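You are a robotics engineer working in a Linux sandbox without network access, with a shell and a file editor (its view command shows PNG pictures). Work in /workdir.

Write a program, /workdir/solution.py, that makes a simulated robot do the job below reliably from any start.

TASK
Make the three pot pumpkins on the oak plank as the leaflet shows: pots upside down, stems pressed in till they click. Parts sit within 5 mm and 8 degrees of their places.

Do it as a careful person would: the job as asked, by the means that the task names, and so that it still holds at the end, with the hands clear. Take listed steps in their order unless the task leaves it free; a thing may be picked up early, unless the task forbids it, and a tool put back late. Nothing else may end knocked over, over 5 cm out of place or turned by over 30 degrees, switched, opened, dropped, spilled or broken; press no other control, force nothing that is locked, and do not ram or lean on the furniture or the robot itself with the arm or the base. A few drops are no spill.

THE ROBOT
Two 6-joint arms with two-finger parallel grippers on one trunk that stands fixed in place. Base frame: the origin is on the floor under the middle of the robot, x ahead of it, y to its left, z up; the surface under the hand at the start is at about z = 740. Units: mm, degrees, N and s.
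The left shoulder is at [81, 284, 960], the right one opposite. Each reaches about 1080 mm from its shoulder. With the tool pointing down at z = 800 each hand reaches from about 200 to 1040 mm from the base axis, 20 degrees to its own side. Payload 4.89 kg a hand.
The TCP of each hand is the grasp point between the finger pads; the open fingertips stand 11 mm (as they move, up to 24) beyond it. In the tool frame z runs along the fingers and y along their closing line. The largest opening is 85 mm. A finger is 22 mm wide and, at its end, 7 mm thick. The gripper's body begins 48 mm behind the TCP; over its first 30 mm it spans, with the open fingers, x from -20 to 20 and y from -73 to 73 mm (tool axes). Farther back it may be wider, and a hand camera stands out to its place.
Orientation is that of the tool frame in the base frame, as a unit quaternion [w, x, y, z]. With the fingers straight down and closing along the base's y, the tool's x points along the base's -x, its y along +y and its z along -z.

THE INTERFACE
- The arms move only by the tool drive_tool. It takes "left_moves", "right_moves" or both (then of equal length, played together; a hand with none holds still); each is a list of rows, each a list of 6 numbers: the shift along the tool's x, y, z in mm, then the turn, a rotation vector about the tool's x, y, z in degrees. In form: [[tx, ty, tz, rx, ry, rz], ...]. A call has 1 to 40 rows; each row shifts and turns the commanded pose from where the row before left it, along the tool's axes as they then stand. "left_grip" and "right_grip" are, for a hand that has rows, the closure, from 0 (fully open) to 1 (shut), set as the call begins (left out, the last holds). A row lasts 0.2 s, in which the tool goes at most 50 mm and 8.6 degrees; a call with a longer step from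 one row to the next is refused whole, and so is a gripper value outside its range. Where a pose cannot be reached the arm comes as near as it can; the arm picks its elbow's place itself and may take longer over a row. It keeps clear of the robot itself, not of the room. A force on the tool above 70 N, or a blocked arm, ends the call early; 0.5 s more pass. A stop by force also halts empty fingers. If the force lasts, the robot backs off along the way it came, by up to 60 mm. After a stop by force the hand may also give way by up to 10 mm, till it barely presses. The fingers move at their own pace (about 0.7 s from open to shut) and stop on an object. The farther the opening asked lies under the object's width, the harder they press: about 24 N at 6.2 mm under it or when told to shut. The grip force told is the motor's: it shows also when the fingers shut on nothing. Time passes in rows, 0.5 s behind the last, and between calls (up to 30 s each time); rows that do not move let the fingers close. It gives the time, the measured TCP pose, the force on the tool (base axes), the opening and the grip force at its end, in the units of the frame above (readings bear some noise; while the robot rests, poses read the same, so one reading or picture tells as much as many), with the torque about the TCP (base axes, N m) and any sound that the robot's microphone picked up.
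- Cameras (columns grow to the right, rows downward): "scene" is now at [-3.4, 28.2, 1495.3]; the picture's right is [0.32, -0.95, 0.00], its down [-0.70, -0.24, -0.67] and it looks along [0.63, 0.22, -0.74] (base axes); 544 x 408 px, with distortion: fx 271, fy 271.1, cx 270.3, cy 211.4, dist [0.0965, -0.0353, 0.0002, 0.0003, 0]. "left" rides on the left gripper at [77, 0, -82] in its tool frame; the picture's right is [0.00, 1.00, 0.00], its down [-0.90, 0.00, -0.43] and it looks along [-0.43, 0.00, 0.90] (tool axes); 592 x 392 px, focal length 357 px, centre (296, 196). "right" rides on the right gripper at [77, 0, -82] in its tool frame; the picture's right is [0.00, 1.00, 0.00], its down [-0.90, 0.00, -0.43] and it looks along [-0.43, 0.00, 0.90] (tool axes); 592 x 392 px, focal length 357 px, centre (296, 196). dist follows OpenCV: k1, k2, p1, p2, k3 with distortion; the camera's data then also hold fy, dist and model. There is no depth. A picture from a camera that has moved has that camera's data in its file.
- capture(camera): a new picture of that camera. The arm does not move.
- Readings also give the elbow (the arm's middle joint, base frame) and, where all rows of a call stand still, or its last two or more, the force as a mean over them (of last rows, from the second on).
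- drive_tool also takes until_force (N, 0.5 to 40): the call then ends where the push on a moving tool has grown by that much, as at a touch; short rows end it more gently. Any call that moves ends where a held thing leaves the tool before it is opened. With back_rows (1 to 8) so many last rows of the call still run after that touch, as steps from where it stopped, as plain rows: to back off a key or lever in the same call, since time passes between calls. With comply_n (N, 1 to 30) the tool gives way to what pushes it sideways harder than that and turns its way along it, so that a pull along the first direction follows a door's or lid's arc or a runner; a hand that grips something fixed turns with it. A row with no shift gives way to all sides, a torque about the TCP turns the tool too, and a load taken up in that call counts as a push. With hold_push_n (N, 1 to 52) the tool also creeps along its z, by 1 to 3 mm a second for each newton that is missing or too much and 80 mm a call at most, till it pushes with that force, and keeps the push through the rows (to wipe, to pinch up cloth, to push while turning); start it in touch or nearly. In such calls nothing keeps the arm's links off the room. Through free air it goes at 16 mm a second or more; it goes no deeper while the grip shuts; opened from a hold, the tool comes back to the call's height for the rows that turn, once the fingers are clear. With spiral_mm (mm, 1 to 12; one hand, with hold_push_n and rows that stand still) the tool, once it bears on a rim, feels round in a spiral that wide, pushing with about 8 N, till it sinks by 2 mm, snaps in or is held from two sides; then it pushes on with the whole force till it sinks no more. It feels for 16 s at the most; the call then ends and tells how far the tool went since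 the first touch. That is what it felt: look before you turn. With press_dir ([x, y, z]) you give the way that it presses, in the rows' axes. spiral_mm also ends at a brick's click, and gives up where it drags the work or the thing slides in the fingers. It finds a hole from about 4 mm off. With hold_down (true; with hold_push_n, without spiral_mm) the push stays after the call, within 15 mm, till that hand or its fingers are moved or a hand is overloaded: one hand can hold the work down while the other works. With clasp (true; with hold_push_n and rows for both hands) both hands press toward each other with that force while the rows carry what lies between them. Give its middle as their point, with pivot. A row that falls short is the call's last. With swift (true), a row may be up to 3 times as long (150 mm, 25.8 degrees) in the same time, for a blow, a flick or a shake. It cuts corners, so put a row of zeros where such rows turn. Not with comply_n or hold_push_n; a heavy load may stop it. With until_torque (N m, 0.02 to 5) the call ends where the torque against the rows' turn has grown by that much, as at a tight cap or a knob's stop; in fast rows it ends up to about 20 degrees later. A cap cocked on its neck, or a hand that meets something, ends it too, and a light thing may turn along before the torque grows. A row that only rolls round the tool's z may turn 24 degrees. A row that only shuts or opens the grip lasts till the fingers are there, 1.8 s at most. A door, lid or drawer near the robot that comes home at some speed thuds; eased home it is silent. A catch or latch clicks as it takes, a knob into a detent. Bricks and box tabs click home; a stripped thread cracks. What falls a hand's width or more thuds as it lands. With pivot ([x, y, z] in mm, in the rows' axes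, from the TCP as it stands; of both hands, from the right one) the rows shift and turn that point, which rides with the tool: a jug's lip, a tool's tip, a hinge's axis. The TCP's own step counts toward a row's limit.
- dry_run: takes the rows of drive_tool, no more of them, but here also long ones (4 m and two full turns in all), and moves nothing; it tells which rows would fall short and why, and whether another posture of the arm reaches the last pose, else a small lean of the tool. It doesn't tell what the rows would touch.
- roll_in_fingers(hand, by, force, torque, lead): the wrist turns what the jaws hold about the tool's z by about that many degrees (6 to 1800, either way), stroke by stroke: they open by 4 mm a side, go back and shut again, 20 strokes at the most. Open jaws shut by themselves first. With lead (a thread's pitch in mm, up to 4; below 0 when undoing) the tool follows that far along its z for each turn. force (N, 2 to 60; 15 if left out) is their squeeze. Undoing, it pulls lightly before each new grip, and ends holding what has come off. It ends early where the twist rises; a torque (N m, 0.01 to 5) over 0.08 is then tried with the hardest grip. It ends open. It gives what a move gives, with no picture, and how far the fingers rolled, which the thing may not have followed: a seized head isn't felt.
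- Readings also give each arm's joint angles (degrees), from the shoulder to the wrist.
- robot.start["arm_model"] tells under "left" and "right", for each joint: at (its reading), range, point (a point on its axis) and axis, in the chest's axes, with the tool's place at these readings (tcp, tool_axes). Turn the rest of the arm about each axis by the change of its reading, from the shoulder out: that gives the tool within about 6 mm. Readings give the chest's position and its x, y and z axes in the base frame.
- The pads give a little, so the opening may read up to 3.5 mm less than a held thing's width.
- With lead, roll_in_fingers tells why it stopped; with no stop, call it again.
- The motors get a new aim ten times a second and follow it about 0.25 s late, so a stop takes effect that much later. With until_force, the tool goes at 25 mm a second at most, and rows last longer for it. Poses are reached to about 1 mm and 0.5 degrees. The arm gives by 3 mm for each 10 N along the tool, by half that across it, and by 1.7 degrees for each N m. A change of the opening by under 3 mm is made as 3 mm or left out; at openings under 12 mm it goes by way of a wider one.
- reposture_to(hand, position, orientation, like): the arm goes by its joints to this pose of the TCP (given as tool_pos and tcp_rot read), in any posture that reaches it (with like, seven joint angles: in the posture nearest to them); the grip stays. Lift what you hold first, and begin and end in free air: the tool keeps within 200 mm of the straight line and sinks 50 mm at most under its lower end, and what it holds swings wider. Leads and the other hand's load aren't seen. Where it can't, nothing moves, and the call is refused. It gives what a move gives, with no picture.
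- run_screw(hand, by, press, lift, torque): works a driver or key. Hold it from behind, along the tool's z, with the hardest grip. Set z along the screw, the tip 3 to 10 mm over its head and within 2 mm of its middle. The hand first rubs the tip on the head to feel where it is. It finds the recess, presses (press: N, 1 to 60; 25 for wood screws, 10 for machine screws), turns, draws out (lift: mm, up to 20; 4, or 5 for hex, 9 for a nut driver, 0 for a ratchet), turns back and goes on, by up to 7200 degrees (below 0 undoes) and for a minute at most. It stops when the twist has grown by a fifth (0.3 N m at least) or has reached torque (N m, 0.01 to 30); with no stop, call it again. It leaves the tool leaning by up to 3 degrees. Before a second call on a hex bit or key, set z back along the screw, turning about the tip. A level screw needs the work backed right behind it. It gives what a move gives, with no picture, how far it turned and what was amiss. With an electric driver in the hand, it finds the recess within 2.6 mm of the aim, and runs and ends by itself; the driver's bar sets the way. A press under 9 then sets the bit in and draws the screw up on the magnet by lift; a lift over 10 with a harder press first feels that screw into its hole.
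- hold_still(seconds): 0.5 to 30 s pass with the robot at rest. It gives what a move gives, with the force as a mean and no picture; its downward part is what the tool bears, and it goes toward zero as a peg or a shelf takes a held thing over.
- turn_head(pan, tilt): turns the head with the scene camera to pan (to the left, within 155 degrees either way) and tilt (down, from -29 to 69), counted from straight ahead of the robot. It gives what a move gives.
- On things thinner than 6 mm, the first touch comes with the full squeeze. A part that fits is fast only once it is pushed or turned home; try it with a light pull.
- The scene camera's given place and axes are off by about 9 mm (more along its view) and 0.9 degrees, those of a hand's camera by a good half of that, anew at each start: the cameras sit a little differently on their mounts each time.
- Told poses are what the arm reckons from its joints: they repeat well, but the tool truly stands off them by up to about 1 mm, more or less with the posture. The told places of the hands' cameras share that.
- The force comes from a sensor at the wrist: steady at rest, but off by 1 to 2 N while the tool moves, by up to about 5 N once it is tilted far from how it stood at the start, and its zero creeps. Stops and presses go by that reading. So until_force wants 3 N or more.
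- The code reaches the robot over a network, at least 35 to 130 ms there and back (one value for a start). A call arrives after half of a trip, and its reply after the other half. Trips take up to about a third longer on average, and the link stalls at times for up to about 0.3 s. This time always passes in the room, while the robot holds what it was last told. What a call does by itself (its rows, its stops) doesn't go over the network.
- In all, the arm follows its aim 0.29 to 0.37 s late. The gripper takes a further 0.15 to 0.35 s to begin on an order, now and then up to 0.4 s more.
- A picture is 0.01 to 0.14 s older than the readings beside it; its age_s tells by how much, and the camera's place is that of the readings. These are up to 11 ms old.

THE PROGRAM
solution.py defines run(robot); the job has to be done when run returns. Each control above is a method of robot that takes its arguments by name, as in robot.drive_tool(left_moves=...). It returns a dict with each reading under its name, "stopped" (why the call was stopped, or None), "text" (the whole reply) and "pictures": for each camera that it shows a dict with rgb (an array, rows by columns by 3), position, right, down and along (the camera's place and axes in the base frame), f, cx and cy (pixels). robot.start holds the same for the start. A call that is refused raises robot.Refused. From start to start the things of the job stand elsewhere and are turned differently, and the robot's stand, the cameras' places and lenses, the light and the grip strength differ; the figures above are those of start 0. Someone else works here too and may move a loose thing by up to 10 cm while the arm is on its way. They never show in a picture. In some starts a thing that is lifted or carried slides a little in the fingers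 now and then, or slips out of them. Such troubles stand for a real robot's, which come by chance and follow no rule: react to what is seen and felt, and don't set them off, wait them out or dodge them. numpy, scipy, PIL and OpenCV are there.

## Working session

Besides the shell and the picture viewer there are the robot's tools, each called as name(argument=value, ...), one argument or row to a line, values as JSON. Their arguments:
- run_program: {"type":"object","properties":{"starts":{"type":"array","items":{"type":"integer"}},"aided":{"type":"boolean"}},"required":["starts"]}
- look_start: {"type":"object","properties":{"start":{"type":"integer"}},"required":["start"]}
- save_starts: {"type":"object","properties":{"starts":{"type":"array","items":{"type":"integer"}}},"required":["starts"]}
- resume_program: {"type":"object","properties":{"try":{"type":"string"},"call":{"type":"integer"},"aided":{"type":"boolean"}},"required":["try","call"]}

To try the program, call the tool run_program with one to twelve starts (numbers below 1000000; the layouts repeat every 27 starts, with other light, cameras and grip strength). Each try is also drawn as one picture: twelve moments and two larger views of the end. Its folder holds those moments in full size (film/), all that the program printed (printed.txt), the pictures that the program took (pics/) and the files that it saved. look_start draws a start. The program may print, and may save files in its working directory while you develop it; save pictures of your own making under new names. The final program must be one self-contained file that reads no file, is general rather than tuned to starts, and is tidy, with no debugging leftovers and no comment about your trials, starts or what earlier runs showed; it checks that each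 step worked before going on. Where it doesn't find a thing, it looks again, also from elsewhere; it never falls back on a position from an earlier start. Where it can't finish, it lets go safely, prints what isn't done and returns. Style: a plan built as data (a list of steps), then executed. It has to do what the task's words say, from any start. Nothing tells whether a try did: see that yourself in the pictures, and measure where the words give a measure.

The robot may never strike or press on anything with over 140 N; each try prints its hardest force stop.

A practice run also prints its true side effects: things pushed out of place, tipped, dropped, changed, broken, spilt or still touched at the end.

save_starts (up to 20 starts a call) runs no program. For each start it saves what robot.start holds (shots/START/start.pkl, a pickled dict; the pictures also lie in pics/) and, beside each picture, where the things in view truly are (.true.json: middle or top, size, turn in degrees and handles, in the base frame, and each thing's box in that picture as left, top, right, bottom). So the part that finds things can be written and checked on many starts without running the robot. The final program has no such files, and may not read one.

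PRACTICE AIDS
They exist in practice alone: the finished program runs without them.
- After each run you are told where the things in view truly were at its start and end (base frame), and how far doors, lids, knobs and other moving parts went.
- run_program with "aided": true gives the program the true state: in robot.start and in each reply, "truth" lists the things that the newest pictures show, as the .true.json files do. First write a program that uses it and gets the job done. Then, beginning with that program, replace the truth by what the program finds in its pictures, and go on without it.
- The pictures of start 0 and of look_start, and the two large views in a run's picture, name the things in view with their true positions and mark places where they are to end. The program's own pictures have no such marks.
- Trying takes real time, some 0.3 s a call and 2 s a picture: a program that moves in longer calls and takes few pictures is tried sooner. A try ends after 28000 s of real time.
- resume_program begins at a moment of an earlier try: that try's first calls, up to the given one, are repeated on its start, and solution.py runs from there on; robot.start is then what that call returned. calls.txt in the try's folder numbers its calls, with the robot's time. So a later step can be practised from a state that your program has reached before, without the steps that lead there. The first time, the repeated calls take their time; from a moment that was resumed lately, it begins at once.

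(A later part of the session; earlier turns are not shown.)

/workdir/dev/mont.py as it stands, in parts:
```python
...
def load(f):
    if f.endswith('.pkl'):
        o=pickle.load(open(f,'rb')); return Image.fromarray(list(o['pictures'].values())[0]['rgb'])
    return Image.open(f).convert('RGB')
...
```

View /workdir/pics/a.png

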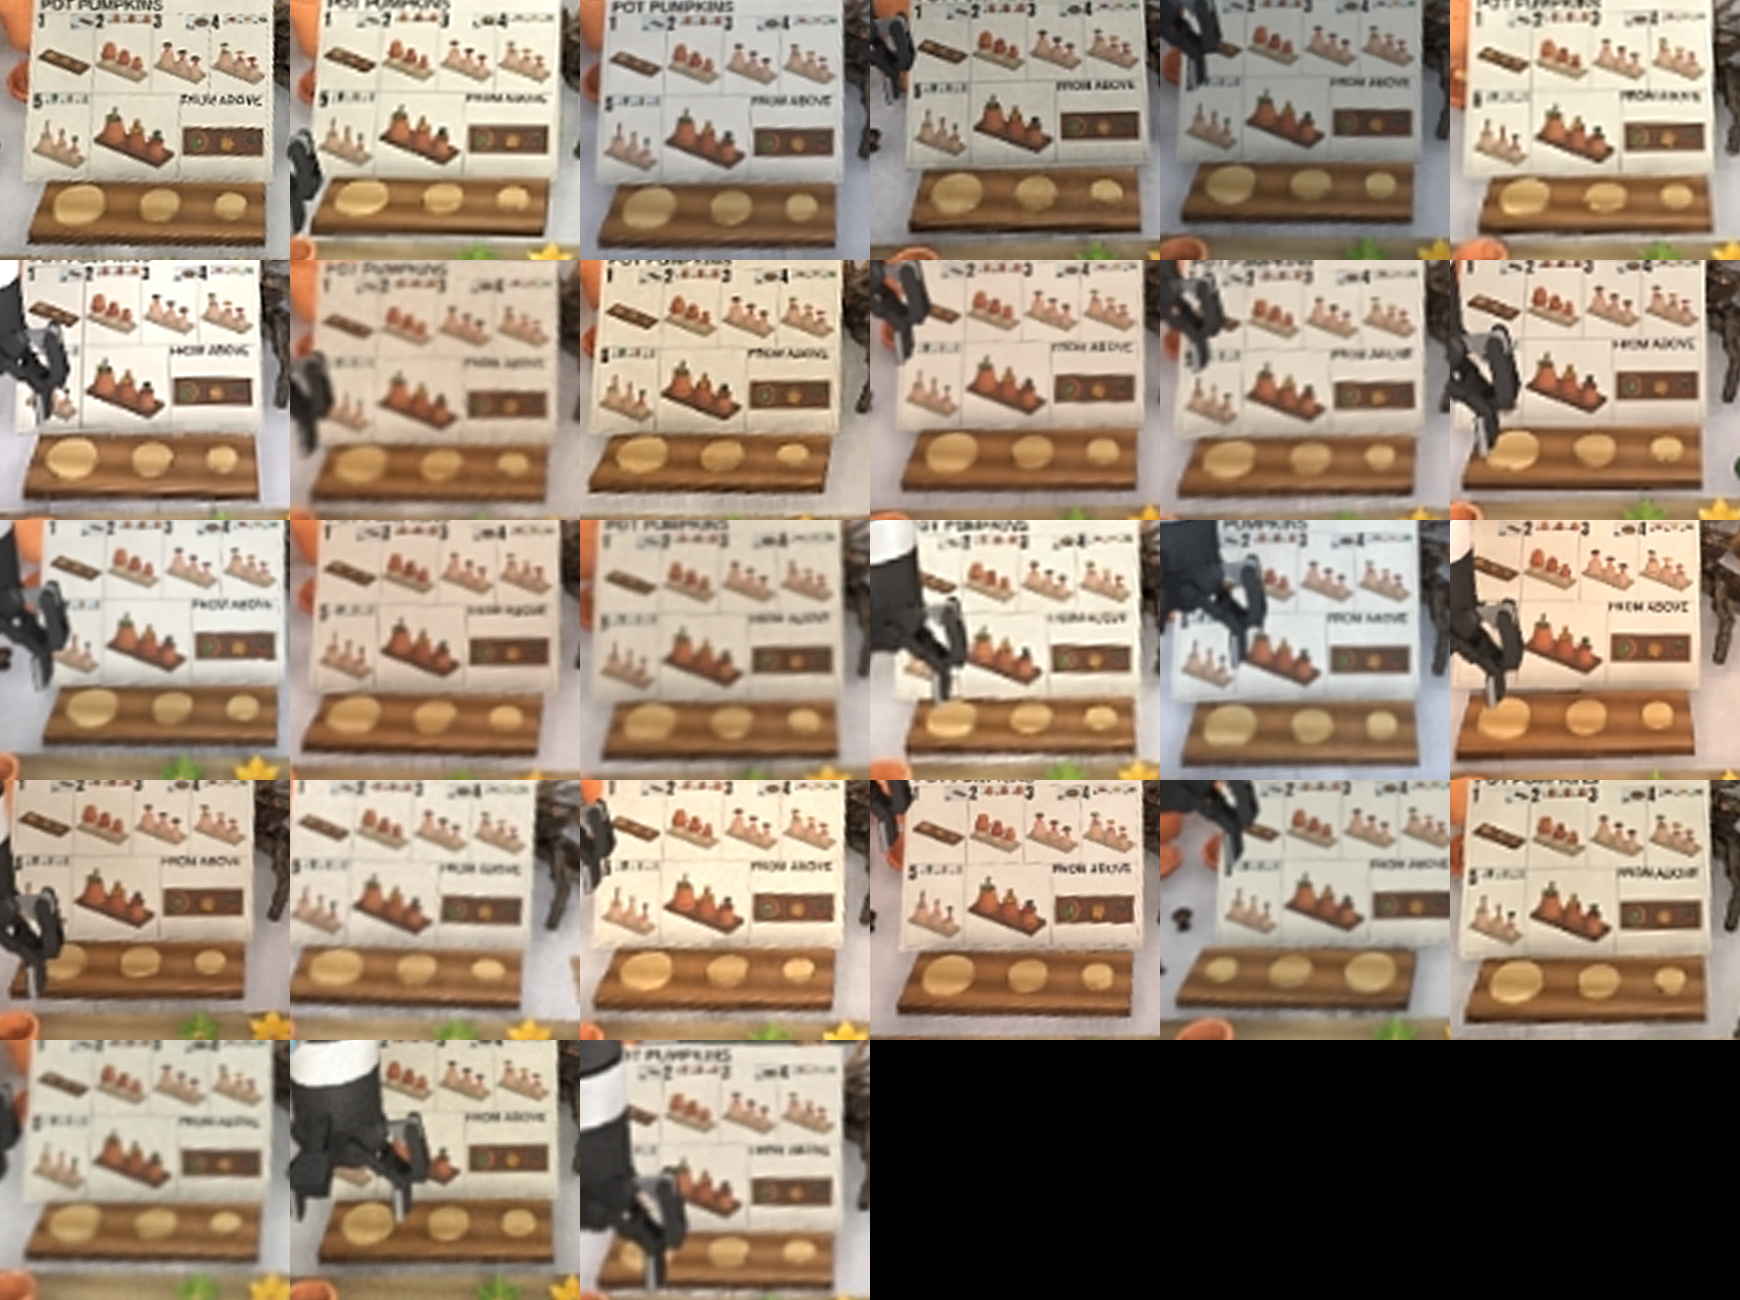

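run_program(
  starts=[0],
  aided=true,
)

```text
start 0: the program ran to its end; ended at 43 s after 24 calls; force stops 0; side effects: none; picture: runs/005_start0/film.png
truly, at the start (base frame, mm): oak display plank middle [848.0, 180.0, 752.0], turned -90.0 degrees; large pumpkin pot middle [674.0, 566.0, 790.0], turned -90.0 degrees; burlap collar middle [625.0, 146.0, 761.0], turned -90.0 degrees; green maple leaf middle [721.0, 146.0, 766.0], turned -90.0 degrees; middle pumpkin pot middle [674.0, 456.0, 784.0], turned -90.0 degrees; burlap collar middle [625.0, 56.0, 761.0], turned -90.0 degrees; yellow maple leaf middle [721.0, 56.0, 766.0], turned -90.0 degrees; little pumpkin pot middle [673.0, 359.0, 778.0], turned -90.0 degrees; burlap collar middle [624.0, -34.0, 761.0], turned -90.0 degrees; red maple leaf middle [721.0, -34.0, 766.0], turned -90.0 degrees; birch twig stem middle [629.0, -156.0, 758.0], turned 60.0 degrees; cork stem middle [788.0, -131.0, 751.0], turned -157.0 degrees; green knob stem middle [782.0, -67.0, 752.0], turned -84.0 degrees; pumpkin parts board middle [672.0, 231.0, 755.0], turned -90.0 degrees; cabinet handle middle [855.0, 475.0, 758.0], turned -78.0 degrees; burlap square middle [867.0, -102.0, 741.0], its own corners [[805.0, -52.0, 740.0], [820.0, -161.0, 740.0], [928.0, -150.0, 741.0], [914.0, -42.0, 741.0]], 100% lying open
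truly, at the end (base frame, mm): oak display plank middle [848.0, 180.0, 752.0], turned -90.0 degrees; large pumpkin pot middle [674.0, 566.0, 790.0], turned -90.0 degrees; burlap collar middle [625.0, 146.0, 761.0], turned -90.0 degrees; green maple leaf middle [721.0, 146.0, 766.0], turned -90.0 degrees; burlap collar middle [625.0, 56.0, 761.0], turned -90.0 degrees; yellow maple leaf middle [721.0, 56.0, 766.0], turned -90.0 degrees; burlap collar middle [624.0, -34.0, 761.0], turned -90.0 degrees; red maple leaf middle [721.0, -34.0, 766.0], turned -90.0 degrees; birch twig stem middle [629.0, -156.0, 758.0], turned 60.0 degrees; cork stem middle [788.0, -131.0, 751.0], turned -157.0 degrees; green knob stem middle [782.0, -67.0, 752.0], turned -84.0 degrees; pot pumpkin leaflet middle [1002.0, 195.0, 860.0], turned -90.0 degrees; bent stick middle [1147.0, -24.0, 764.0], turned 179.0 degrees; burlap square middle [867.0, -102.0, 741.0], its own corners [[805.0, -52.0, 740.0], [820.0, -161.0, 740.0], [928.0, -150.0, 741.0], [914.0, -42.0, 741.0]], 100% lying open; dark twig middle [1159.0, -32.0, 788.0], turned -128.0 degrees; red bark chip middle [1136.0, -94.0, 763.0], turned -153.0 degrees
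go left [800 200 950] -> [799.1, 200.5, 950.3] None [8.4, 33.2, 0.0, 99.0, 176.5, 95.9, 5.9] F [-1.3, 0.5, 2.2] gap 85.2 0.1 [] 2.21 2.0
go left [900  80 860] -> [901.0, 79.6, 860.4] None [16.7, 56.2, 0.0, 70.7, 170.9, 101.7, 12.0] F [-1.4, 0.6, 2.4] gap 85.2 0.1 [] 6.98 10.0
go left [915  80 850] -> [914.8, 80.2, 849.8] None [16.3, 58.5, 0.0, 67.6, 170.2, 101.4, 11.8] F [-1.1, 0.2, 2.3] gap 85.2 0.1 [] 1.86 11.5
go left [915 105 850] -> [915.1, 104.5, 850.3] None [14.6, 57.4, 0.0, 69.9, 171.4, 100.5, 10.2] F [-1.1, 0.3, 2.1] gap 85.2 0.0 [] 2.12 13.3
go left [915  55 850] -> [914.2, 54.9, 849.6] None [18.2, 59.8, 0.0, 64.7, 168.2, 102.7, 13.1] F [-0.8, 0.6, 1.9] gap 85.2 0.0 [] 2.65 16.1
go left [915 130 850] -> [915.7, 130.1, 850.1] None [12.6, 56.3, 0.0, 72.4, 173.2, 98.8, 9.1] F [-1.2, 0.0, 2.0] gap 85.2 0.1 [] 4.15 19.9
go left [915 190 850] -> [915.4, 189.7, 850.3] None [8.0, 54.1, 0.0, 77.2, 176.0, 95.8, 5.5] F [-0.9, 0.0, 2.0] gap 85.2 0.1 [] 2.37 23.1
go left [915 230 850] -> [915.1, 230.3, 849.9] None [4.7, 52.9, 0.0, 80.0, 177.7, 93.5, 3.1] F [-0.8, -0.1, 2.0] gap 85.2 0.0 [] 2.49 25.5
go left [915 310 850] -> [914.7, 310.0, 850.2] None [-2.1, 51.1, 0.0, 83.8, 180.1, 88.4, -1.3] F [-1.2, -0.1, 2.4] gap 85.2 0.1 [] 3.78 29.5
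go left [900 200 960] -> [901.1, 200.2, 960.1] None [7.1, 43.0, 0.0, 79.3, 166.8, 94.8, 5.3] F [-0.9, 0.3, 2.2] gap 85.2 0.0 [] 1.32 31.1
go left [950 240 950] -> [949.7, 239.6, 950.6] None [3.7, 48.1, 0.0, 71.3, 164.3, 92.8, 2.4] F [-1.4, 0.2, 2.5] gap 85.2 0.1 [] 3.0 34.4
go left [950 150 950] -> [949.9, 150.5, 949.7] None [10.6, 51.6, 0.0, 64.6, 160.7, 97.6, 7.3] F [-1.1, 0.7, 2.4] gap 85.2 0.0 [] 4.37 38.8
go left [950  60 950] -> [949.4, 59.5, 949.7] None [17.0, 56.6, 0.0, 54.8, 155.2, 101.8, 12.3] F [-0.8, 0.5, 2.1] gap 85.2 0.0 [] 5.25 43.3
```

```bash
cd /workdir; cat > dev/leaf2.py <<'E'
import pickle,numpy as np,cv2
from PIL import Image
def L(i):
    return pickle.load(open(f'runs/005_start0/cap{i:02d}.pkl','rb'))['pictures']['left']
def proj(p,P):
    d=P-p['position']; x=d@p['right'];y=d@p['down'];z=d@p['along']
    return p['cx']+p['f']*x/z,p['cy']+p['f']*y/z
def rect(p,x0,a,u0,u1,v0,v1,s):
    u,v=np.meshgrid(np.arange(u0,u1,-1/s),np.arange(v0,v1,-1/s))
    P=np.stack([x0+v*np.sin(np.radians(a)),u,740+v*np.cos(np.radians(a))],-1)
    x,y=proj(p,P); return cv2.remap(p['rgb'],x.astype('f'),y.astype('f'),cv2.INTER_CUBIC)
from scipy.optimize import minimize
def cost(q):
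    c=0
    A=[rect(L_[i],q[0],q[1],150,20,100,20,1.5).astype('f').mean(2) for i in (0,1,2,3)]
    return -sum(np.corrcoef(A[0].ravel(),a.ravel())[0,1] for a in A[1:])
L_=[L(i) for i in range(1,12)]
best=min(((cost([x,a]),x,a) for x in range(900,940,3) for a in range(10,35,2)))
r=minimize(cost,best[1:],method='Nelder-Mead');print(best,r.x,r.fun)
x0,a=r.x
Image.fromarray(rect(L_[1],x0,a,150,10,100,25,12)).save('pics/a.png')
Image.fromarray(np.hstack([rect(L_[5],x0,a,270,130,120,10,8),rect(L_[7],x0,a,375,280,125,15,8)])).save('pics/b.png')
E
python3 dev/leaf2.py
```

```text
(np.float64(-2.945272387738768), 915, 32) [915.05994633  32.06566568] -2.9456497886646127
```

View /workdir/pics/a.png

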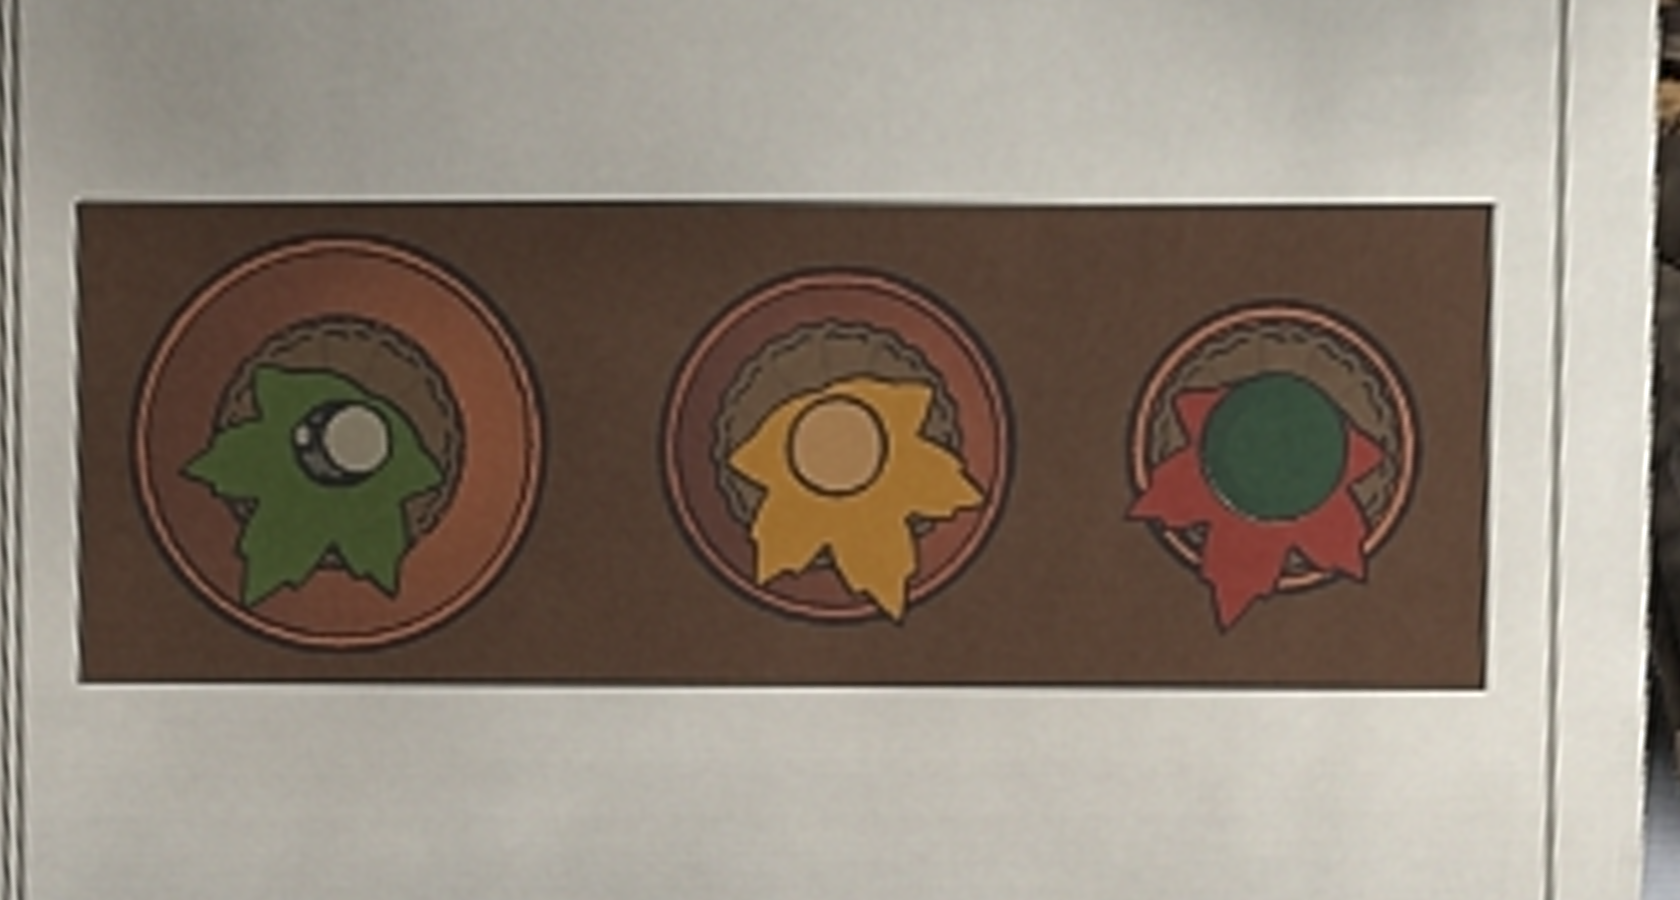

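View /workdir/pics/b.png

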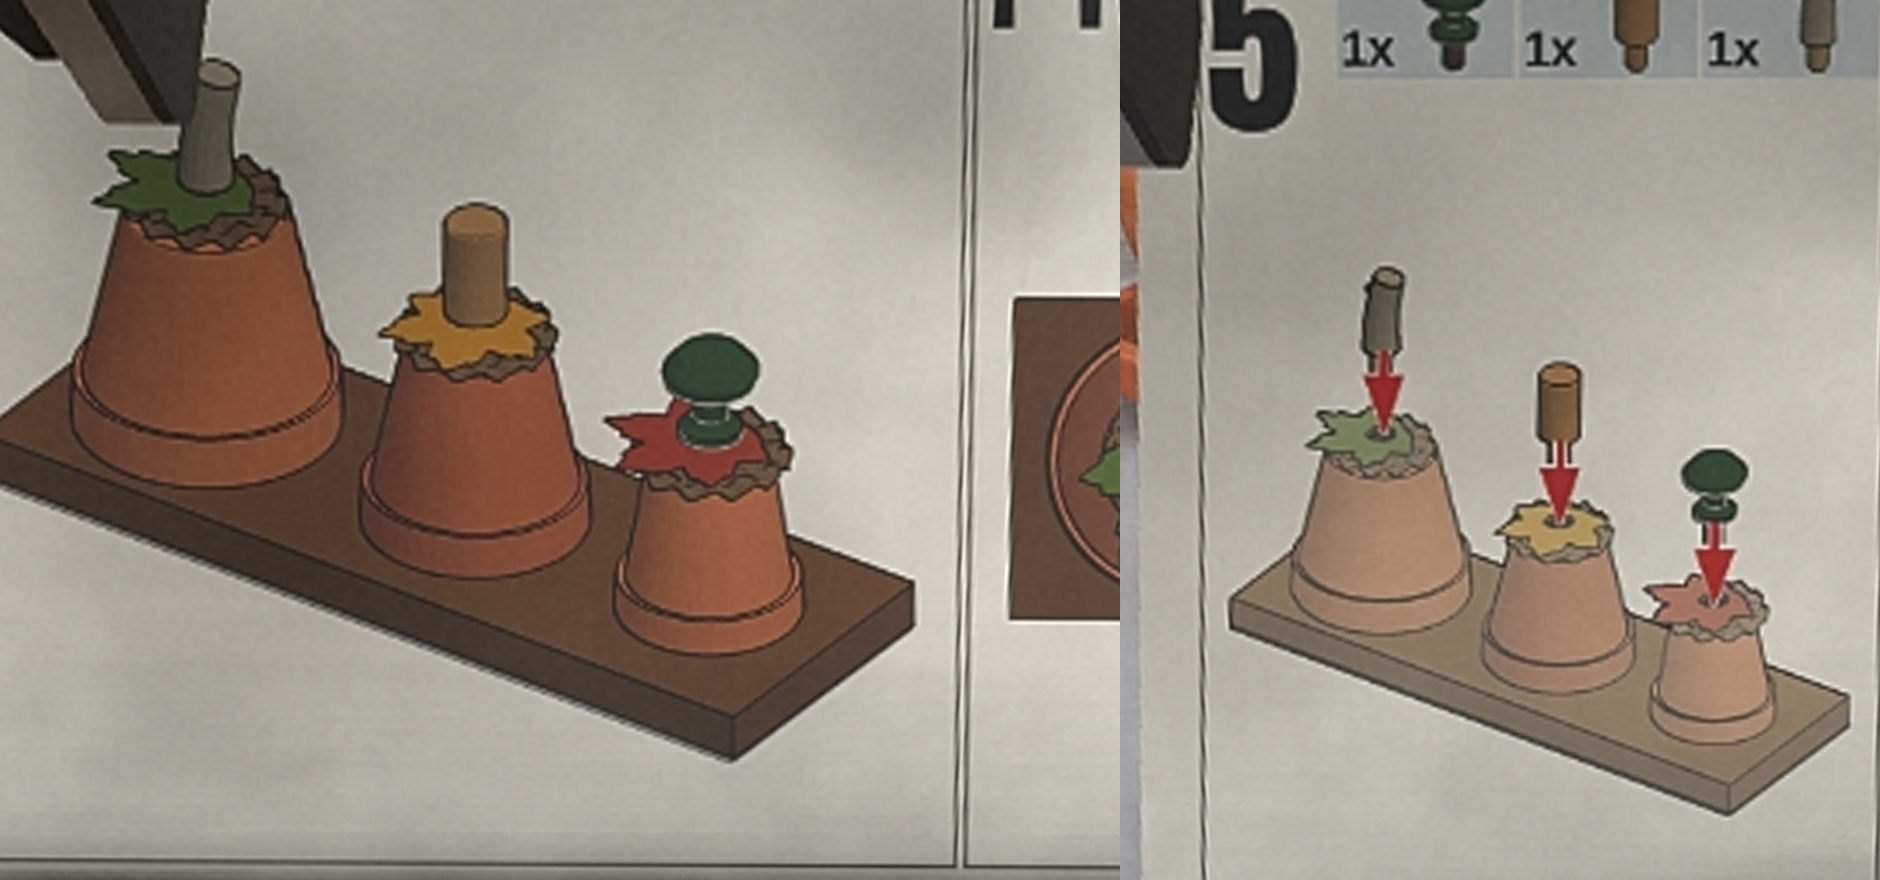

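```bash
cd /workdir; cat > dev/kin.py <<'E'
import numpy as np, cv2, time, pickle
from scipy.spatial.transform import Rotation
X,Y,Z=np.eye(3)
def unit(v):
    v=np.asarray(v,float); return v/np.maximum(np.linalg.norm(v,axis=-1,keepdims=True),1e-9)
def rot(axis,deg): return Rotation.from_rotvec(unit(axis)*np.radians(deg)).as_matrix()
def pose(p=(0,0,0),R=None):
    T=np.eye(4); T[:3,3]=p
    if R is not None: T[:3,:3]=R
    return T
inv=np.linalg.inv
DOWN=np.diag([-1.,1,-1])
def aim(az,tilt,roll=0): return rot(Z,az)@rot(Y,-tilt)@DOWN@rot(Z,roll)
class Kin:
    def __init__(s,model,chest,side):
        P=np.array(model['point']);A=np.array(model['axis'])
        s.side=side; s.base=P[0]+chest
        n=A[1]
        flat=lambda v:np.linalg.norm(v-n*(v@n))
        s.upper=flat(P[3]-P[1]); s.fore=flat(P[4]-P[3]); s.offset=abs((P[6]-P[0])@n)
        s.wrist=np.linalg.norm(P[6]-P[5]); s.tool=np.linalg.norm(np.array(model['tcp'])-P[6])
        s.range=np.delete(np.array(model['range']),2,0)
    def fk(s,q):
        q=np.radians(np.atleast_2d(q)); a=-s.side*q[:,0:1]; o=0*a
        er=np.hstack([np.cos(a),np.sin(a),o]); et=s.side*np.hstack([-np.sin(a),np.cos(a),o])
        u=q[:,1:2]; f=u+q[:,2:3]; t=q[:,3:4]-f
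        elbow=s.base+s.upper*(np.sin(u)*er+np.cos(u)*Z)
        w1=elbow+s.fore*(np.sin(f)*er+np.cos(f)*Z)
        a6=np.cos(t)*er+np.sin(t)*Z; n=np.sin(t)*er-np.cos(t)*Z
        w2=w1-s.offset*et; w3=w2+s.wrist*a6
        z=np.sin(q[:,4:5])*n-np.cos(q[:,4:5])*et
        x=-np.cos(q[:,5:6])*a6-s.side*np.sin(q[:,5:6])*np.cross(a6,z)
        T=np.tile(np.eye(4),(len(q),1,1))
        T[:,:3,0]=x;T[:,:3,1]=np.cross(z,x);T[:,:3,2]=z;T[:,:3,3]=w3+s.tool*z
        return T,np.stack([elbow,w1,w2,w3],1)
    def ik(s,T):
        T=np.reshape(T,(-1,4,4)); x=T[:,:3,0]; z=T[:,:3,2]
        w3=T[:,:3,3]-s.tool*z-s.base
        with np.errstate(invalid='ignore'):
            a=np.arctan2(w3[:,1],w3[:,0])+s.side*np.arcsin(s.offset/np.hypot(w3[:,0],w3[:,1]))
            er=np.stack([np.cos(a),np.sin(a),0*a],1); et=s.side*np.cross(Z,er)
            q5=np.arccos(-(z*et).sum(1)); t=np.arctan2((z*er).sum(1),-z[:,2])
            a6=np.cos(t)[:,None]*er+np.sin(t)[:,None]*Z
            r=(w3*er).sum(1)-s.wrist*np.cos(t); h=w3[:,2]-s.wrist*np.sin(t)
            q3=np.arccos((r*r+h*h-s.upper**2-s.fore**2)/(2*s.upper*s.fore))
            q2=np.arctan2(r,h)-np.arctan2(s.fore*np.sin(q3),s.upper+s.fore*np.cos(q3))
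            q6=np.arctan2(-s.side*(x*np.cross(a6,z)).sum(1),-(x*a6).sum(1))
        return np.degrees(np.stack([-s.side*a,q2,q3,t+q2+q3,q5,q6],1))
def tool_pose(o,h):
    q=o[h+'_tcp_rot']; return pose(o[h+'_tool_pos'],Rotation.from_quat([*q[1:],q[0]]).as_matrix())
def cam_pose(p): return pose(p['position'],Rotation.from_matrix(np.array([p['right'],p['down'],p['along']]).T).as_matrix())
E
cat > dev/t1.py <<'E'
import sys; sys.path.insert(0,'dev')
from kin import *
np.set_printoptions(precision=2,suppress=True,linewidth=160)
for s in range(0,27,3):
    o=pickle.load(open(f'shots/{s}/start.pkl','rb'))
    for h,sd in (('left',1),('right',-1)):
        k=Kin(o['arm_model'][h],np.array(o['chest position']),sd)
        T=tool_pose(o,h); M=inv(T)@cam_pose(o['pictures'][h])
        print(s,h,k.upper.round(1),k.fore.round(1),k.offset.round(1),k.tool.round(1),k.ik(T)[0]-np.delete(o[h+'_joint angles'],2),M[:3,3],Rotation.from_matrix(M[:3,:3]).as_rotvec(degrees=True),o['pictures'][h]['f'],o['pictures'][h]['cx'])
o=pickle.load(open(f'shots/0/start.pkl','rb'))
k=Kin(o['arm_model']['right'],np.array(o['chest position']),-1)
q=k.ik(pose([590,0,810],aim(0,40)));print(q,[34.6, 40.5, 110.6, 185.4, 111.7, 28.0],k.fk(q)[0])
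k=Kin(o['arm_model']['left'],np.array(o['chest position']),1)
q=k.ik(pose([950,60,950],aim(0,45)));print(q,[17.0, 56.6, 54.8, 155.2, 101.8, 12.3],k.fk(q)[0])
E
python3 dev/t1.py; python3 -c "import cv2,scipy,numpy;print(cv2.__version__,scipy.__version__,numpy.__version__,hasattr(cv2,'SIFT_create'))"; pip list 2>/dev/null | head -40
```

```text
0 left 425.1 392.0 134.0 142.1 [ 0.02 -0.36 16.22 15.86  0.    0.02] [ 77.2  -0.1 -81.5] [-19.88 -19.98  88.49] 357.2 296.0
0 right 425.0 392.0 134.1 142.1 [-0.05 -0.89 16.62 15.82  0.   -0.05] [ 76.3   0.3 -81.3] [-19.89 -19.98  88.5 ] 357.2 296.0
3 left 425.0 392.0 134.0 142.0 [ 0.05 -0.05 15.87 15.94  0.   -0.05] [ 76.04  -0.1  -81.75] [-20.02 -19.83  88.29] 357.2 296.0
3 right 424.9 392.0 134.0 142.1 [ 0.04 -0.28 16.13 15.85  0.    0.05] [ 77.7    0.44 -81.3 ] [-20.03 -19.88  88.31] 357.2 296.0
6 left 425.0 392.0 134.0 142.1 [ 0.07  0.84 15.19 15.93  0.   -0.03] [ 76.5   0.1 -81.4] [-20.1  -20.02  88.27] 357.2 296.0
6 right 425.1 392.0 134.0 142.1 [-0.03  1.32 14.96 16.28  0.   -0.03] [ 77.4   0.2 -81.4] [-20.05 -19.93  88.32] 357.2 296.0
9 left 425.0 392.0 134.1 142.1 [ 0.07 -1.79 17.25 15.46  0.    0.07] [ 77.2  -0.1 -81.5] [-19.88 -19.99  88.44] 357.2 296.0
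9 right 425.0 392.0 134.1 142.0 [ 0.03 -1.94 17.67 15.73  0.   -0.07] [ 76.3   0.2 -81.3] [-19.91 -19.97  88.45] 357.2 296.0
12 left 425.0 392.1 134.0 142.1 [ 0.03  0.2  15.64 15.96  0.    0.03] [ 77.24  -0.1  -81.55] [-20.02 -20.05  88.37] 357.2 296.0
12 right 425.0 391.9 134.0 142.0 [-0.    1.77 14.69 16.46  0.   -0.  ] [ 76.2   0.4 -81.3] [-20.02 -20.05  88.4 ] 357.2 296.0
15 left 425.0 392.1 134.0 142.1 [ 0.03 -0.78 16.65 15.89 -0.1  -0.07] [ 77.14  -0.36 -81.55] [-19.9  -19.96  88.34] 357.2 296.0
15 right 425.0 392.0 134.0 142.1 [ 0.01  2.71 14.24 16.95  0.   -0.09] [ 76.3   0.3 -81.2] [-19.85 -20.03  88.42] 357.2 296.0
18 left 425.0 392.0 134.0 142.1 [ 0.01  1.41 14.8  16.09 -0.01 -0.  ] [ 76.56   0.35 -81.65] [-20.06 -20.15  88.45] 357.2 296.0
18 right 425.0 392.1 134.1 142.1 [ 0.01 -1.98 17.62 15.64  0.   -0.  ] [ 77.3   -0.05 -81.4 ] [-20.02 -20.07  88.5 ] 357.2 296.0
21 left 425.0 392.0 134.0 142.0 [-0.   -1.94 17.46 15.51  0.   -0.  ] [ 76.3   0.  -81.5] [-20.01 -19.93  88.32] 357.2 296.0
21 right 425.0 392.1 134.0 142.1 [ 0.02 -1.61 17.03 15.32  0.    0.02] [ 77.5   0.  -81.3] [-20.05 -19.93  88.36] 357.2 296.0
24 left 425.0 392.1 133.8 142.0 [ 0.03  0.44 15.47 15.94 -0.    0.01] [ 77.14  -0.19 -81.65] [-19.93 -20.01  88.41] 357.2 296.0
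24 right 425.0 392.0 134.1 142.0 [-0.02  0.74 15.24 15.98  0.   -0.02] [ 76.3   0.3 -81.4] [-19.97 -19.97  88.42] 357.2 296.0
[[ 31.    54.66 105.84 196.22 109.33  24.72]] [34.6, 40.5, 110.6, 185.4, 111.7, 28.0] [[[ -0.77   0.     0.64 590.  ]
  [  0.     1.     0.    -0.  ]
  [ -0.64   0.    -0.77 810.  ]
  [  0.     0.     0.     1.  ]]]
[[ 15.63  69.13  44.79 157.84 100.98  11.19]] [17.0, 56.6, 54.8, 155.2, 101.8, 12.3] [[[ -0.71  -0.     0.71 950.  ]
  [  0.     1.     0.    60.  ]
  [ -0.71   0.    -0.71 950.  ]
  [  0.     0.     0.     1.  ]]]
4.12.0 1.16.1 2.3.5 True
```

```bash
cd /workdir; python3 - <<'E'
import re
s=open('dev/kin.py').read()
s=s.replace("s.wrist=np.linalg.norm(P[6]-P[5]); s.tool=np.linalg.norm(np.array(model['tcp'])-P[6])","s.wrist=abs((P[6]-P[5])@A[5]); s.tool=abs((model['tcp']-P[5])@A[6])")
open('dev/kin.py','w').write(s)
E
python3 dev/t1.py | tail -14
cat > dev/base1.py <<'E'
MOUNT=pose([77,0,-82],np.array([[0,1,0],unit([-0.9034,0,-0.4288]),unit([-0.4288,0,0.9034])]).T)
def rows_of(Ts):
    rows=[]
    for a,b in zip(Ts[:-1],Ts[1:]):
        d=inv(a)@b; rows.append([*map(float,d[:3,3]),*map(float,Rotation.from_matrix(d[:3,:3]).as_rotvec(degrees=True))])
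    return rows
def thin(Ts,step=48,ang=8.3):
    d=inv(Ts[:-1])@Ts[1:]
    c=np.maximum(np.linalg.norm(d[:,:3,3],axis=1)/step,np.degrees(Rotation.from_matrix(d[:,:3,:3]).magnitude())/ang)
    out=[0];acc=0
    for i,ci in enumerate(c):
        if acc+ci>1: out.append(i);acc=0
        acc+=ci
    return Ts[out+[len(Ts)-1]]
def line(A,B,n):
    t=np.linspace(0,1,n+1); T=np.tile(np.eye(4),(n+1,1,1))
    rv=Rotation.from_matrix(A[:3,:3].T@B[:3,:3]).as_rotvec()
    T[:,:3,:3]=A[:3,:3]@Rotation.from_rotvec(t[:,None]*rv).as_matrix(); T[:,:3,3]=A[:3,3]+t[:,None]*(B[:3,3]-A[:3,3])
    return T
class B:
    def __init__(s,robot):
        s.r=robot; s.o=robot.start; s.n=0
        s.k={h:Kin(s.o['arm_model'][h],np.array(s.o['chest position']),sd) for h,sd in (('left',1),('right',-1))}
    def T(s,h): return tool_pose(s.o,h)
    def drive(s,h,rows,grip=None,tag='',**k):
        for i in range(0,len(rows),40):
            a={h+'_moves':rows[i:i+40]}
            if grip is not None: a[h+'_grip']=grip
            t=time.time()
            s.o=o=s.r.drive_tool(**a,**k)
            extra=[l for l in o['text'].split('\n') if not l.startswith(('left','right','clock','chest','head'))]
            print(tag,h,len(rows),o[h+'_tool_pos'],o['stopped'],np.delete(o[h+'_joint angles'],2),'F',o[h+'_contact_force'],o[h+'_wrist_torque'],'gap',o[h+'_finger_gap'],o[h+'_grasp_force'],round(time.time()-t,2),o['clock'],extra)
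            if o['stopped']: break
        return s.o
    def lin(s,h,T,step=48,**k):
        return s.drive(h,rows_of(thin(line(s.T(h),T,400),step)),tag=f'lin {np.round(T[:3,3],1)}',**k)
    def jnt(s,h,T,**k):
        K=s.k[h]; q0=K.ik(s.T(h))[0]; q1=K.ik(T)[0]
        assert np.all(q1>K.range[:,0]) and np.all(q1<K.range[:,1]),q1
        Ts=K.fk(q0+np.linspace(0,1,600)[:,None]*(q1-q0))[0]
        return s.drive(h,rows_of(thin(Ts)),tag=f'jnt {np.round(T[:3,3],1)}',**k)
    def grip(s,h,gap): return s.drive(h,[[0]*6],grip=float(np.clip(1-gap/85,0,1)),tag=f'grip {gap}')
    def cap(s,c,name=None):
        t=time.time();o=s.r.capture(camera=c); s.n+=1; o['state']={k:v for k,v in s.o.items() if k not in ('pictures','truth')}
        pickle.dump(o,open(f'cap{s.n:02d}{name or ""}.pkl','wb')); print('cap',s.n,round(time.time()-t,2))
        return o
    def truth(s,o,name): return [t for t in o['truth'] if name in t['name']]
def look_at(P,az,tilt,roll,dist):
    R=aim(az,tilt,roll); C=pose([0,0,0],R)@MOUNT
    return pose(np.array(P)-dist*C[:3,2]-C[:3,3],R)
E
cat > dev/e1.py <<'E'
def run(robot):
    b=B(robot); print(time.time())
    print(robot.start['truth'].__class__)
    tr=robot.start['truth']
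    g=np.array([t for t in tr if 'yellow' in t['name']][0]['centre'])
    P=g+[-30,0,-10]
    b.jnt('right',pose([550,-450,1050],DOWN))
    for h,sd in (('left',1),('right',-1)):
        for az,tilt,roll,d in [(0,0,0,260),(0,20,0,260),(0,-20,0,260),(-40,10,0,260),(40,10,0,260),(0,0,80,260),(0,0,-80,260),(-60,25,0,260),(-sd*40,20,sd*150,300),(0,0,0,200),(0,-20,45,200),(0,-20,-45,330)]:
            T=look_at(P,az,tilt,roll,d)
            q=b.k[h].ik(T)[0]
            if not (np.all(q>b.k[h].range[:,0]+3) and np.all(q<b.k[h].range[:,1]-3)): print('skip',q); continue
            b.jnt(h,pose(T[:3,3]+[0,0,80],T[:3,:3])); b.lin(h,T); b.cap(h)
            b.lin(h,pose(T[:3,3]+[0,0,80],T[:3,:3]))
        b.jnt(h,pose([550,sd*450,1050],DOWN))
    b.jnt('left',pose([600,150,1000],DOWN))
    for i in range(2): b.drive('left',[[0]*6])
    for i in range(4): b.drive('left',[[0.3,0,0,0,0,0]])
    for i in range(4): b.drive('left',[[-0.3,0,0,0,0,0]])
    b.jnt('right',look_at([600,150,1070],90,55,0,380)); b.cap('right')
    b.jnt('left',pose([600,150,1000],aim(0,0,90))); b.cap('right');b.cap('left')
    for gp in (60,40,20,0):
        b.grip('left',gp); b.cap('right'); b.cap('left')
E
cat dev/kin.py dev/base1.py dev/e1.py > solution.py
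```

```text
18 left 425.0 392.0 134.0 242.1 [ 0.01  0.07 -0.04 -0.09 -0.01 -0.01] [ 76.56   0.35 -81.65] [-20.06 -20.15  88.45] 357.2 296.0
18 right 425.0 392.1 134.1 242.1 [ 0.01 -0.1   0.09 -0.01  0.   -0.  ] [ 77.3   -0.05 -81.4 ] [-20.02 -20.07  88.5 ] 357.2 296.0
21 left 425.0 392.0 134.0 242.1 [-0.    0.01 -0.01  0.    0.   -0.  ] [ 76.3   0.  -81.5] [-20.01 -19.93  88.32] 357.2 296.0
21 right 425.0 392.1 134.0 242.1 [ 0.02  0.07 -0.05 -0.08  0.    0.02] [ 77.5   0.  -81.3] [-20.05 -19.93  88.36] 357.2 296.0
24 left 425.0 392.1 133.8 242.0 [ 0.04 -0.01 -0.02 -0.   -0.    0.03] [ 77.14  -0.19 -81.65] [-19.93 -20.01  88.41] 357.2 296.0
24 right 425.0 392.0 134.1 242.0 [-0.02  0.02  0.    0.03  0.   -0.02] [ 76.3   0.3 -81.4] [-19.97 -19.97  88.42] 357.2 296.0
[[ 34.5   40.59 110.8  186.05 111.35  27.77]] [34.6, 40.5, 110.6, 185.4, 111.7, 28.0] [[[ -0.77   0.     0.64 590.  ]
  [  0.     1.     0.    -0.  ]
  [ -0.64   0.    -0.77 810.  ]
  [  0.     0.     0.     1.  ]]]
[[ 17.01  56.62  54.57 154.91 101.94  12.21]] [17.0, 56.6, 54.8, 155.2, 101.8, 12.3] [[[ -0.71  -0.     0.71 950.  ]
  [ -0.     1.    -0.    60.  ]
  [ -0.71  -0.    -0.71 950.  ]
  [  0.     0.     0.     1.  ]]]
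```

run_program(
  starts=[0,20],
  aided=true,
)

```text
start 0: the program crashed; ended at 53 s after 41 calls; force stops 0; side effects: none; picture: runs/006_start0/film.png
truly, at the start (base frame, mm): oak display plank middle [848.0, 180.0, 752.0], turned -90.0 degrees; large pumpkin pot middle [674.0, 566.0, 790.0], turned -90.0 degrees; burlap collar middle [625.0, 146.0, 761.0], turned -90.0 degrees; green maple leaf middle [721.0, 146.0, 766.0], turned -90.0 degrees; middle pumpkin pot middle [674.0, 456.0, 784.0], turned -90.0 degrees; burlap collar middle [625.0, 56.0, 761.0], turned -90.0 degrees; yellow maple leaf middle [721.0, 56.0, 766.0], turned -90.0 degrees; little pumpkin pot middle [673.0, 359.0, 778.0], turned -90.0 degrees; burlap collar middle [624.0, -34.0, 761.0], turned -90.0 degrees; red maple leaf middle [721.0, -34.0, 766.0], turned -90.0 degrees; birch twig stem middle [629.0, -156.0, 758.0], turned 60.0 degrees; cork stem middle [788.0, -131.0, 751.0], turned -157.0 degrees; green knob stem middle [782.0, -67.0, 752.0], turned -84.0 degrees; pumpkin parts board middle [672.0, 231.0, 755.0], turned -90.0 degrees; cabinet handle middle [855.0, 475.0, 758.0], turned -78.0 degrees; burlap square middle [867.0, -102.0, 741.0], its own corners [[805.0, -52.0, 740.0], [820.0, -161.0, 740.0], [928.0, -150.0, 741.0], [914.0, -42.0, 741.0]], 100% lying open
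truly, at the end (base frame, mm): oak display plank middle [848.0, 180.0, 752.0], turned -90.0 degrees; large pumpkin pot middle [674.0, 566.0, 790.0], turned -90.0 degrees; burlap collar middle [625.0, 146.0, 761.0], turned -90.0 degrees; green maple leaf middle [721.0, 146.0, 766.0], turned -90.0 degrees; burlap collar middle [625.0, 56.0, 761.0], turned -90.0 degrees; yellow maple leaf middle [721.0, 56.0, 766.0], turned -90.0 degrees; burlap collar middle [624.0, -34.0, 761.0], turned -90.0 degrees; red maple leaf middle [721.0, -34.0, 766.0], turned -90.0 degrees; birch twig stem middle [629.0, -156.0, 758.0], turned 60.0 degrees; cork stem middle [788.0, -131.0, 751.0], turned -157.0 degrees; green knob stem middle [782.0, -67.0, 752.0], turned -84.0 degrees; pumpkin parts board middle [672.0, 231.0, 755.0], turned -90.0 degrees; burlap square middle [867.0, -102.0, 741.0], its own corners [[805.0, -52.0, 740.0], [820.0, -161.0, 740.0], [928.0, -150.0, 741.0], [914.0, -42.0, 741.0]], 100% lying open; pot pumpkin leaflet middle [1002.0, 195.0, 860.0], turned -90.0 degrees; bent stick middle [1147.0, -24.0, 764.0], turned 179.0 degrees; long palm husk middle [1080.0, -165.0, 753.0], turned -137.0 degrees
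 None [ 22.   38.3  73.1 111.3  89.9 101.8] F [0.0, -0.2, 0.4] [0.03, 0.0, 0.03] gap 85.2 0.2 2.61 36.3 []
cap 7 1.36
lin [685.   22.  988.9] left 2 [684.8, 21.5, 988.6] None [ 22.2  35.2  66.  101.   90.2 102.5] F [-0.6, 0.0, 0.0] [0.01, -0.08, 0.0] gap 85.2 0.0 1.37 37.5 []
jnt [643.1 139.  960. ] left 18 [643.2, 139.5, 959.9] None [  6.1  17.1 106.  138.4  70.  -51.3] F [0.9, -0.2, 0.6] [0.11, 0.13, 0.03] gap 85.2 0.1 4.95 41.9 []
lin [643.1 139.  880. ] left 2 [643.9, 138.1, 879.8] None [  6.3  24.3 110.2 149.8  70.1 -51.1] F [0.7, -0.3, 1.3] [0.14, 0.12, 0.03] gap 85.2 0.1 2.68 43.1 []
cap 8 1.77
lin [643.1 139.  960. ] left 2 [642.7, 140.0, 960.1] None [  6.1  16.9 106.2 138.7  70.  -51.2] F [0.7, -0.1, 0.5] [0.08, 0.1, -0.01] gap 85.2 0.0 1.37 44.3 []
skip [  13.73608761   25.50381051   94.86772091  138.4480009    81.29505573
 -174.87662741]
jnt [682.2  56.  934.7] left 8 [682.6, 55.2, 934.6] None [ 19.6  34.3  75.8 110.3  89.8  19.8] F [-0.1, 0.5, 0.3] [-0.06, 0.0, -0.01] gap 85.2 0.0 3.08 46.6 []
lin [682.2  56.  854.7] left 2 [681.1, 57.0, 855.4] None [ 19.6  38.9  80.5 119.1  89.9  19.2] F [0.2, 0.1, 0.7] [-0.02, 0.01, 0.02] gap 85.2 0.2 1.45 47.8 []
cap 9 2.25
lin [682.2  56.  934.7] left 2 [682.2, 56.0, 934.0] None [ 19.7  34.4  75.7 110.2  90.2  19.9] F [0.1, -0.2, 0.1] [0.02, 0.01, 0.0] gap 85.2 0.0 1.4 49.0 []
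jnt [718.9  62.2 930.8] left 7 [719.5, 61.5, 931.0] None [ 16.4  50.7  44.9  76.3  84.3 -29.6] F [0.5, -0.7, 0.0] [0.06, 0.12, -0.06] gap 85.2 0.0 2.47 51.1 []
lin [718.9  62.2 850.8] left 2 [719.4, 62.9, 850.9] None [ 16.3  53.2  52.1  85.9  84.3 -29.6] F [0.9, -0.7, 0.0] [0.09, 0.15, -0.05] gap 85.2 0.1 1.58 52.3 []
cap 10 1.25
lin [718.9  62.2 930.8] left 2 [718.0, 61.4, 930.3] None [ 16.5  50.4  45.4  76.7  84.4 -29.9] F [0.6, -0.6, -0.7] [0.07, 0.19, -0.08] gap 85.2 0.1 1.8 53.5 []
Traceback (most recent call last):
  File "solution.py", line 114, in run
    b.jnt(h,pose(T[:3,3]+[0,0,80],T[:3,:3])); b.lin(h,T); b.cap(h)
    ~~~~~^^^^^^^^^^^^^^^^^^^^^^^^^^^^^^^^^^^
  File "solution.py", line 90, in jnt
    assert np.all(q1>K.range[:,0]) and np.all(q1<K.range[:,1]),q1
           ^^^^^^^^^^^^^^^^^^^^^^^^^^^^^^^^^^^^^^^^^^^^^^^^^^^
AssertionError: [19.74059279         nan         nan         nan 83.36629641 63.63461879]

start 20: the program crashed; ended at 52 s after 41 calls; force stops 0; side effects: none; picture: runs/006_start20/film.png
truly, at the start (base frame, mm): oak display plank middle [848.0, 230.0, 752.0], turned -90.0 degrees; large pumpkin pot middle [675.0, 565.0, 790.0], turned -90.0 degrees; burlap collar middle [628.0, 145.0, 761.0], turned -90.0 degrees; green maple leaf middle [724.0, 145.0, 766.0], turned -90.0 degrees; middle pumpkin pot middle [675.0, 455.0, 784.0], turned -90.0 degrees; burlap collar middle [628.0, 55.0, 761.0], turned -90.0 degrees; yellow maple leaf middle [724.0, 55.0, 766.0], turned -90.0 degrees; little pumpkin pot middle [675.0, 358.0, 778.0], turned -90.0 degrees; burlap collar middle [628.0, -35.0, 761.0], turned -90.0 degrees; red maple leaf middle [724.0, -35.0, 766.0], turned -90.0 degrees; birch twig stem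 middle [563.0, -51.0, 749.0], turned 11.0 degrees; cork stem middle [806.0, -126.0, 751.0], turned 160.0 degrees; green knob stem middle [567.0, -105.0, 752.0], turned 154.0 degrees; pumpkin parts board middle [675.0, 230.0, 755.0], turned -90.0 degrees; cabinet handle middle [855.0, 525.0, 758.0], turned -78.0 degrees; burlap square middle [867.0, -52.0, 741.0], its own corners [[805.0, -2.0, 740.0], [820.0, -111.0, 740.0], [928.0, -100.0, 741.0], [914.0, 8.0, 741.0]], 100% lying open
truly, at the end (base frame, mm): oak display plank middle [848.0, 230.0, 752.0], turned -90.0 degrees; large pumpkin pot middle [675.0, 565.0, 790.0], turned -90.0 degrees; burlap collar middle [628.0, 145.0, 761.0], turned -90.0 degrees; green maple leaf middle [724.0, 145.0, 766.0], turned -90.0 degrees; burlap collar middle [628.0, 55.0, 761.0], turned -90.0 degrees; yellow maple leaf middle [724.0, 55.0, 766.0], turned -90.0 degrees; burlap collar middle [628.0, -35.0, 761.0], turned -90.0 degrees; red maple leaf middle [724.0, -35.0, 766.0], turned -90.0 degrees; birch twig stem middle [563.0, -51.0, 749.0], turned 11.0 degrees; cork stem middle [806.0, -126.0, 751.0], turned 160.0 degrees; green knob stem middle [567.0, -105.0, 752.0], turned 154.0 degrees; pumpkin parts board middle [675.0, 230.0, 755.0], turned -90.0 degrees; burlap square middle [867.0, -52.0, 741.0], its own corners [[805.0, -2.0, 740.0], [820.0, -111.0, 740.0], [928.0, -100.0, 741.0], [914.0, 8.0, 741.0]], 100% lying open; pot pumpkin leaflet middle [1002.0, 245.0, 860.0], turned -90.0 degrees; long palm husk middle [1080.0, -115.0, 753.0], turned -137.0 degrees
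one [ 22.   38.5  72.6 111.5  89.8 101.8] F [-0.1, -0.6, 1.0] [0.09, 0.0, 0.0] gap 85.1 0.1 2.5 35.6 []
cap 7 1.54
lin [688.   21.  988.9] left 2 [688.2, 20.9, 988.5] None [ 22.1  35.6  65.5 101.1  90.2 102.5] F [-0.2, -0.5, 0.1] [0.05, -0.02, -0.01] gap 85.1 0.2 1.7 36.8 []
jnt [646.1 138.  960. ] left 18 [646.4, 138.3, 959.8] None [  6.2  17.4 105.5 138.3  69.9 -51.1] F [1.0, 0.2, 1.0] [-0.01, 0.14, -0.03] gap 85.1 0.0 4.87 41.1 []
lin [646.1 138.  880. ] left 2 [645.9, 137.9, 880.3] None [  6.2  24.5 109.9 149.7  69.9 -51.1] F [0.4, 0.3, 1.2] [0.0, 0.08, 0.0] gap 85.1 0.0 2.6 42.2 []
cap 8 1.73
lin [646.1 138.  960. ] left 2 [645.9, 137.8, 959.1] None [  6.2  17.5 105.6 138.4  70.  -51. ] F [0.8, 0.3, -0.1] [-0.08, 0.1, -0.05] gap 85.1 0.0 1.56 43.4 []
skip [  13.7673137    25.9011321    94.24966321  138.2318072    81.30474593
 -174.84659738]
jnt [685.2  55.  934.7] left 8 [685.5, 54.3, 935.2] None [ 19.7  34.9  74.7 109.6  90.3  19.9] F [-0.2, 0.1, -0.3] [-0.02, -0.02, 0.01] gap 85.1 0.0 2.79 45.7 []
lin [685.2  55.  854.7] left 2 [684.9, 55.5, 854.0] None [ 19.5  39.4  80.  119.2  89.6  19.6] F [0.4, -0.2, 0.4] [0.01, 0.07, 0.01] gap 85.1 0.0 1.49 46.8 []
cap 9 2.41
lin [685.2  55.  934.7] left 2 [684.8, 54.9, 934.6] None [ 19.7  34.8  74.9 109.7  90.3  19.4] F [-0.4, 0.1, -0.5] [-0.01, -0.05, 0.0] gap 85.1 0.1 1.42 48.0 []
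jnt [721.9  61.2 930.8] left 6 [721.6, 61.2, 931.3] None [ 16.3  50.9  44.5  76.3  84.2 -29.5] F [-0.1, 0.6, 0.2] [-0.08, 0.01, 0.03] gap 85.1 0.1 2.25 49.9 []
lin [721.9  61.2 850.8] left 2 [722.6, 61.3, 850.3] None [ 16.3  54.2  50.3  84.7  84.4 -29.4] F [1.0, -0.1, 0.7] [0.02, 0.13, 0.0] gap 85.1 0.1 1.34 51.1 []
cap 10 1.46
lin [721.9  61.2 930.8] left 2 [721.6, 60.8, 931.0] None [ 16.5  50.8  44.6  76.5  84.5 -29.2] F [0.3, 0.0, -0.2] [0.0, 0.08, -0.03] gap 85.1 0.1 1.67 52.2 []
Traceback (most recent call last):
  File "solution.py", line 114, in run
    b.jnt(h,pose(T[:3,3]+[0,0,80],T[:3,:3])); b.lin(h,T); b.cap(h)
    ~~~~~^^^^^^^^^^^^^^^^^^^^^^^^^^^^^^^^^^^
  File "solution.py", line 90, in jnt
    assert np.all(q1>K.range[:,0]) and np.all(q1<K.range[:,1]),q1
           ^^^^^^^^^^^^^^^^^^^^^^^^^^^^^^^^^^^^^^^^^^^^^^^^^^^
AssertionError: [19.74018454         nan         nan         nan 83.36642872 63.63422998]
```

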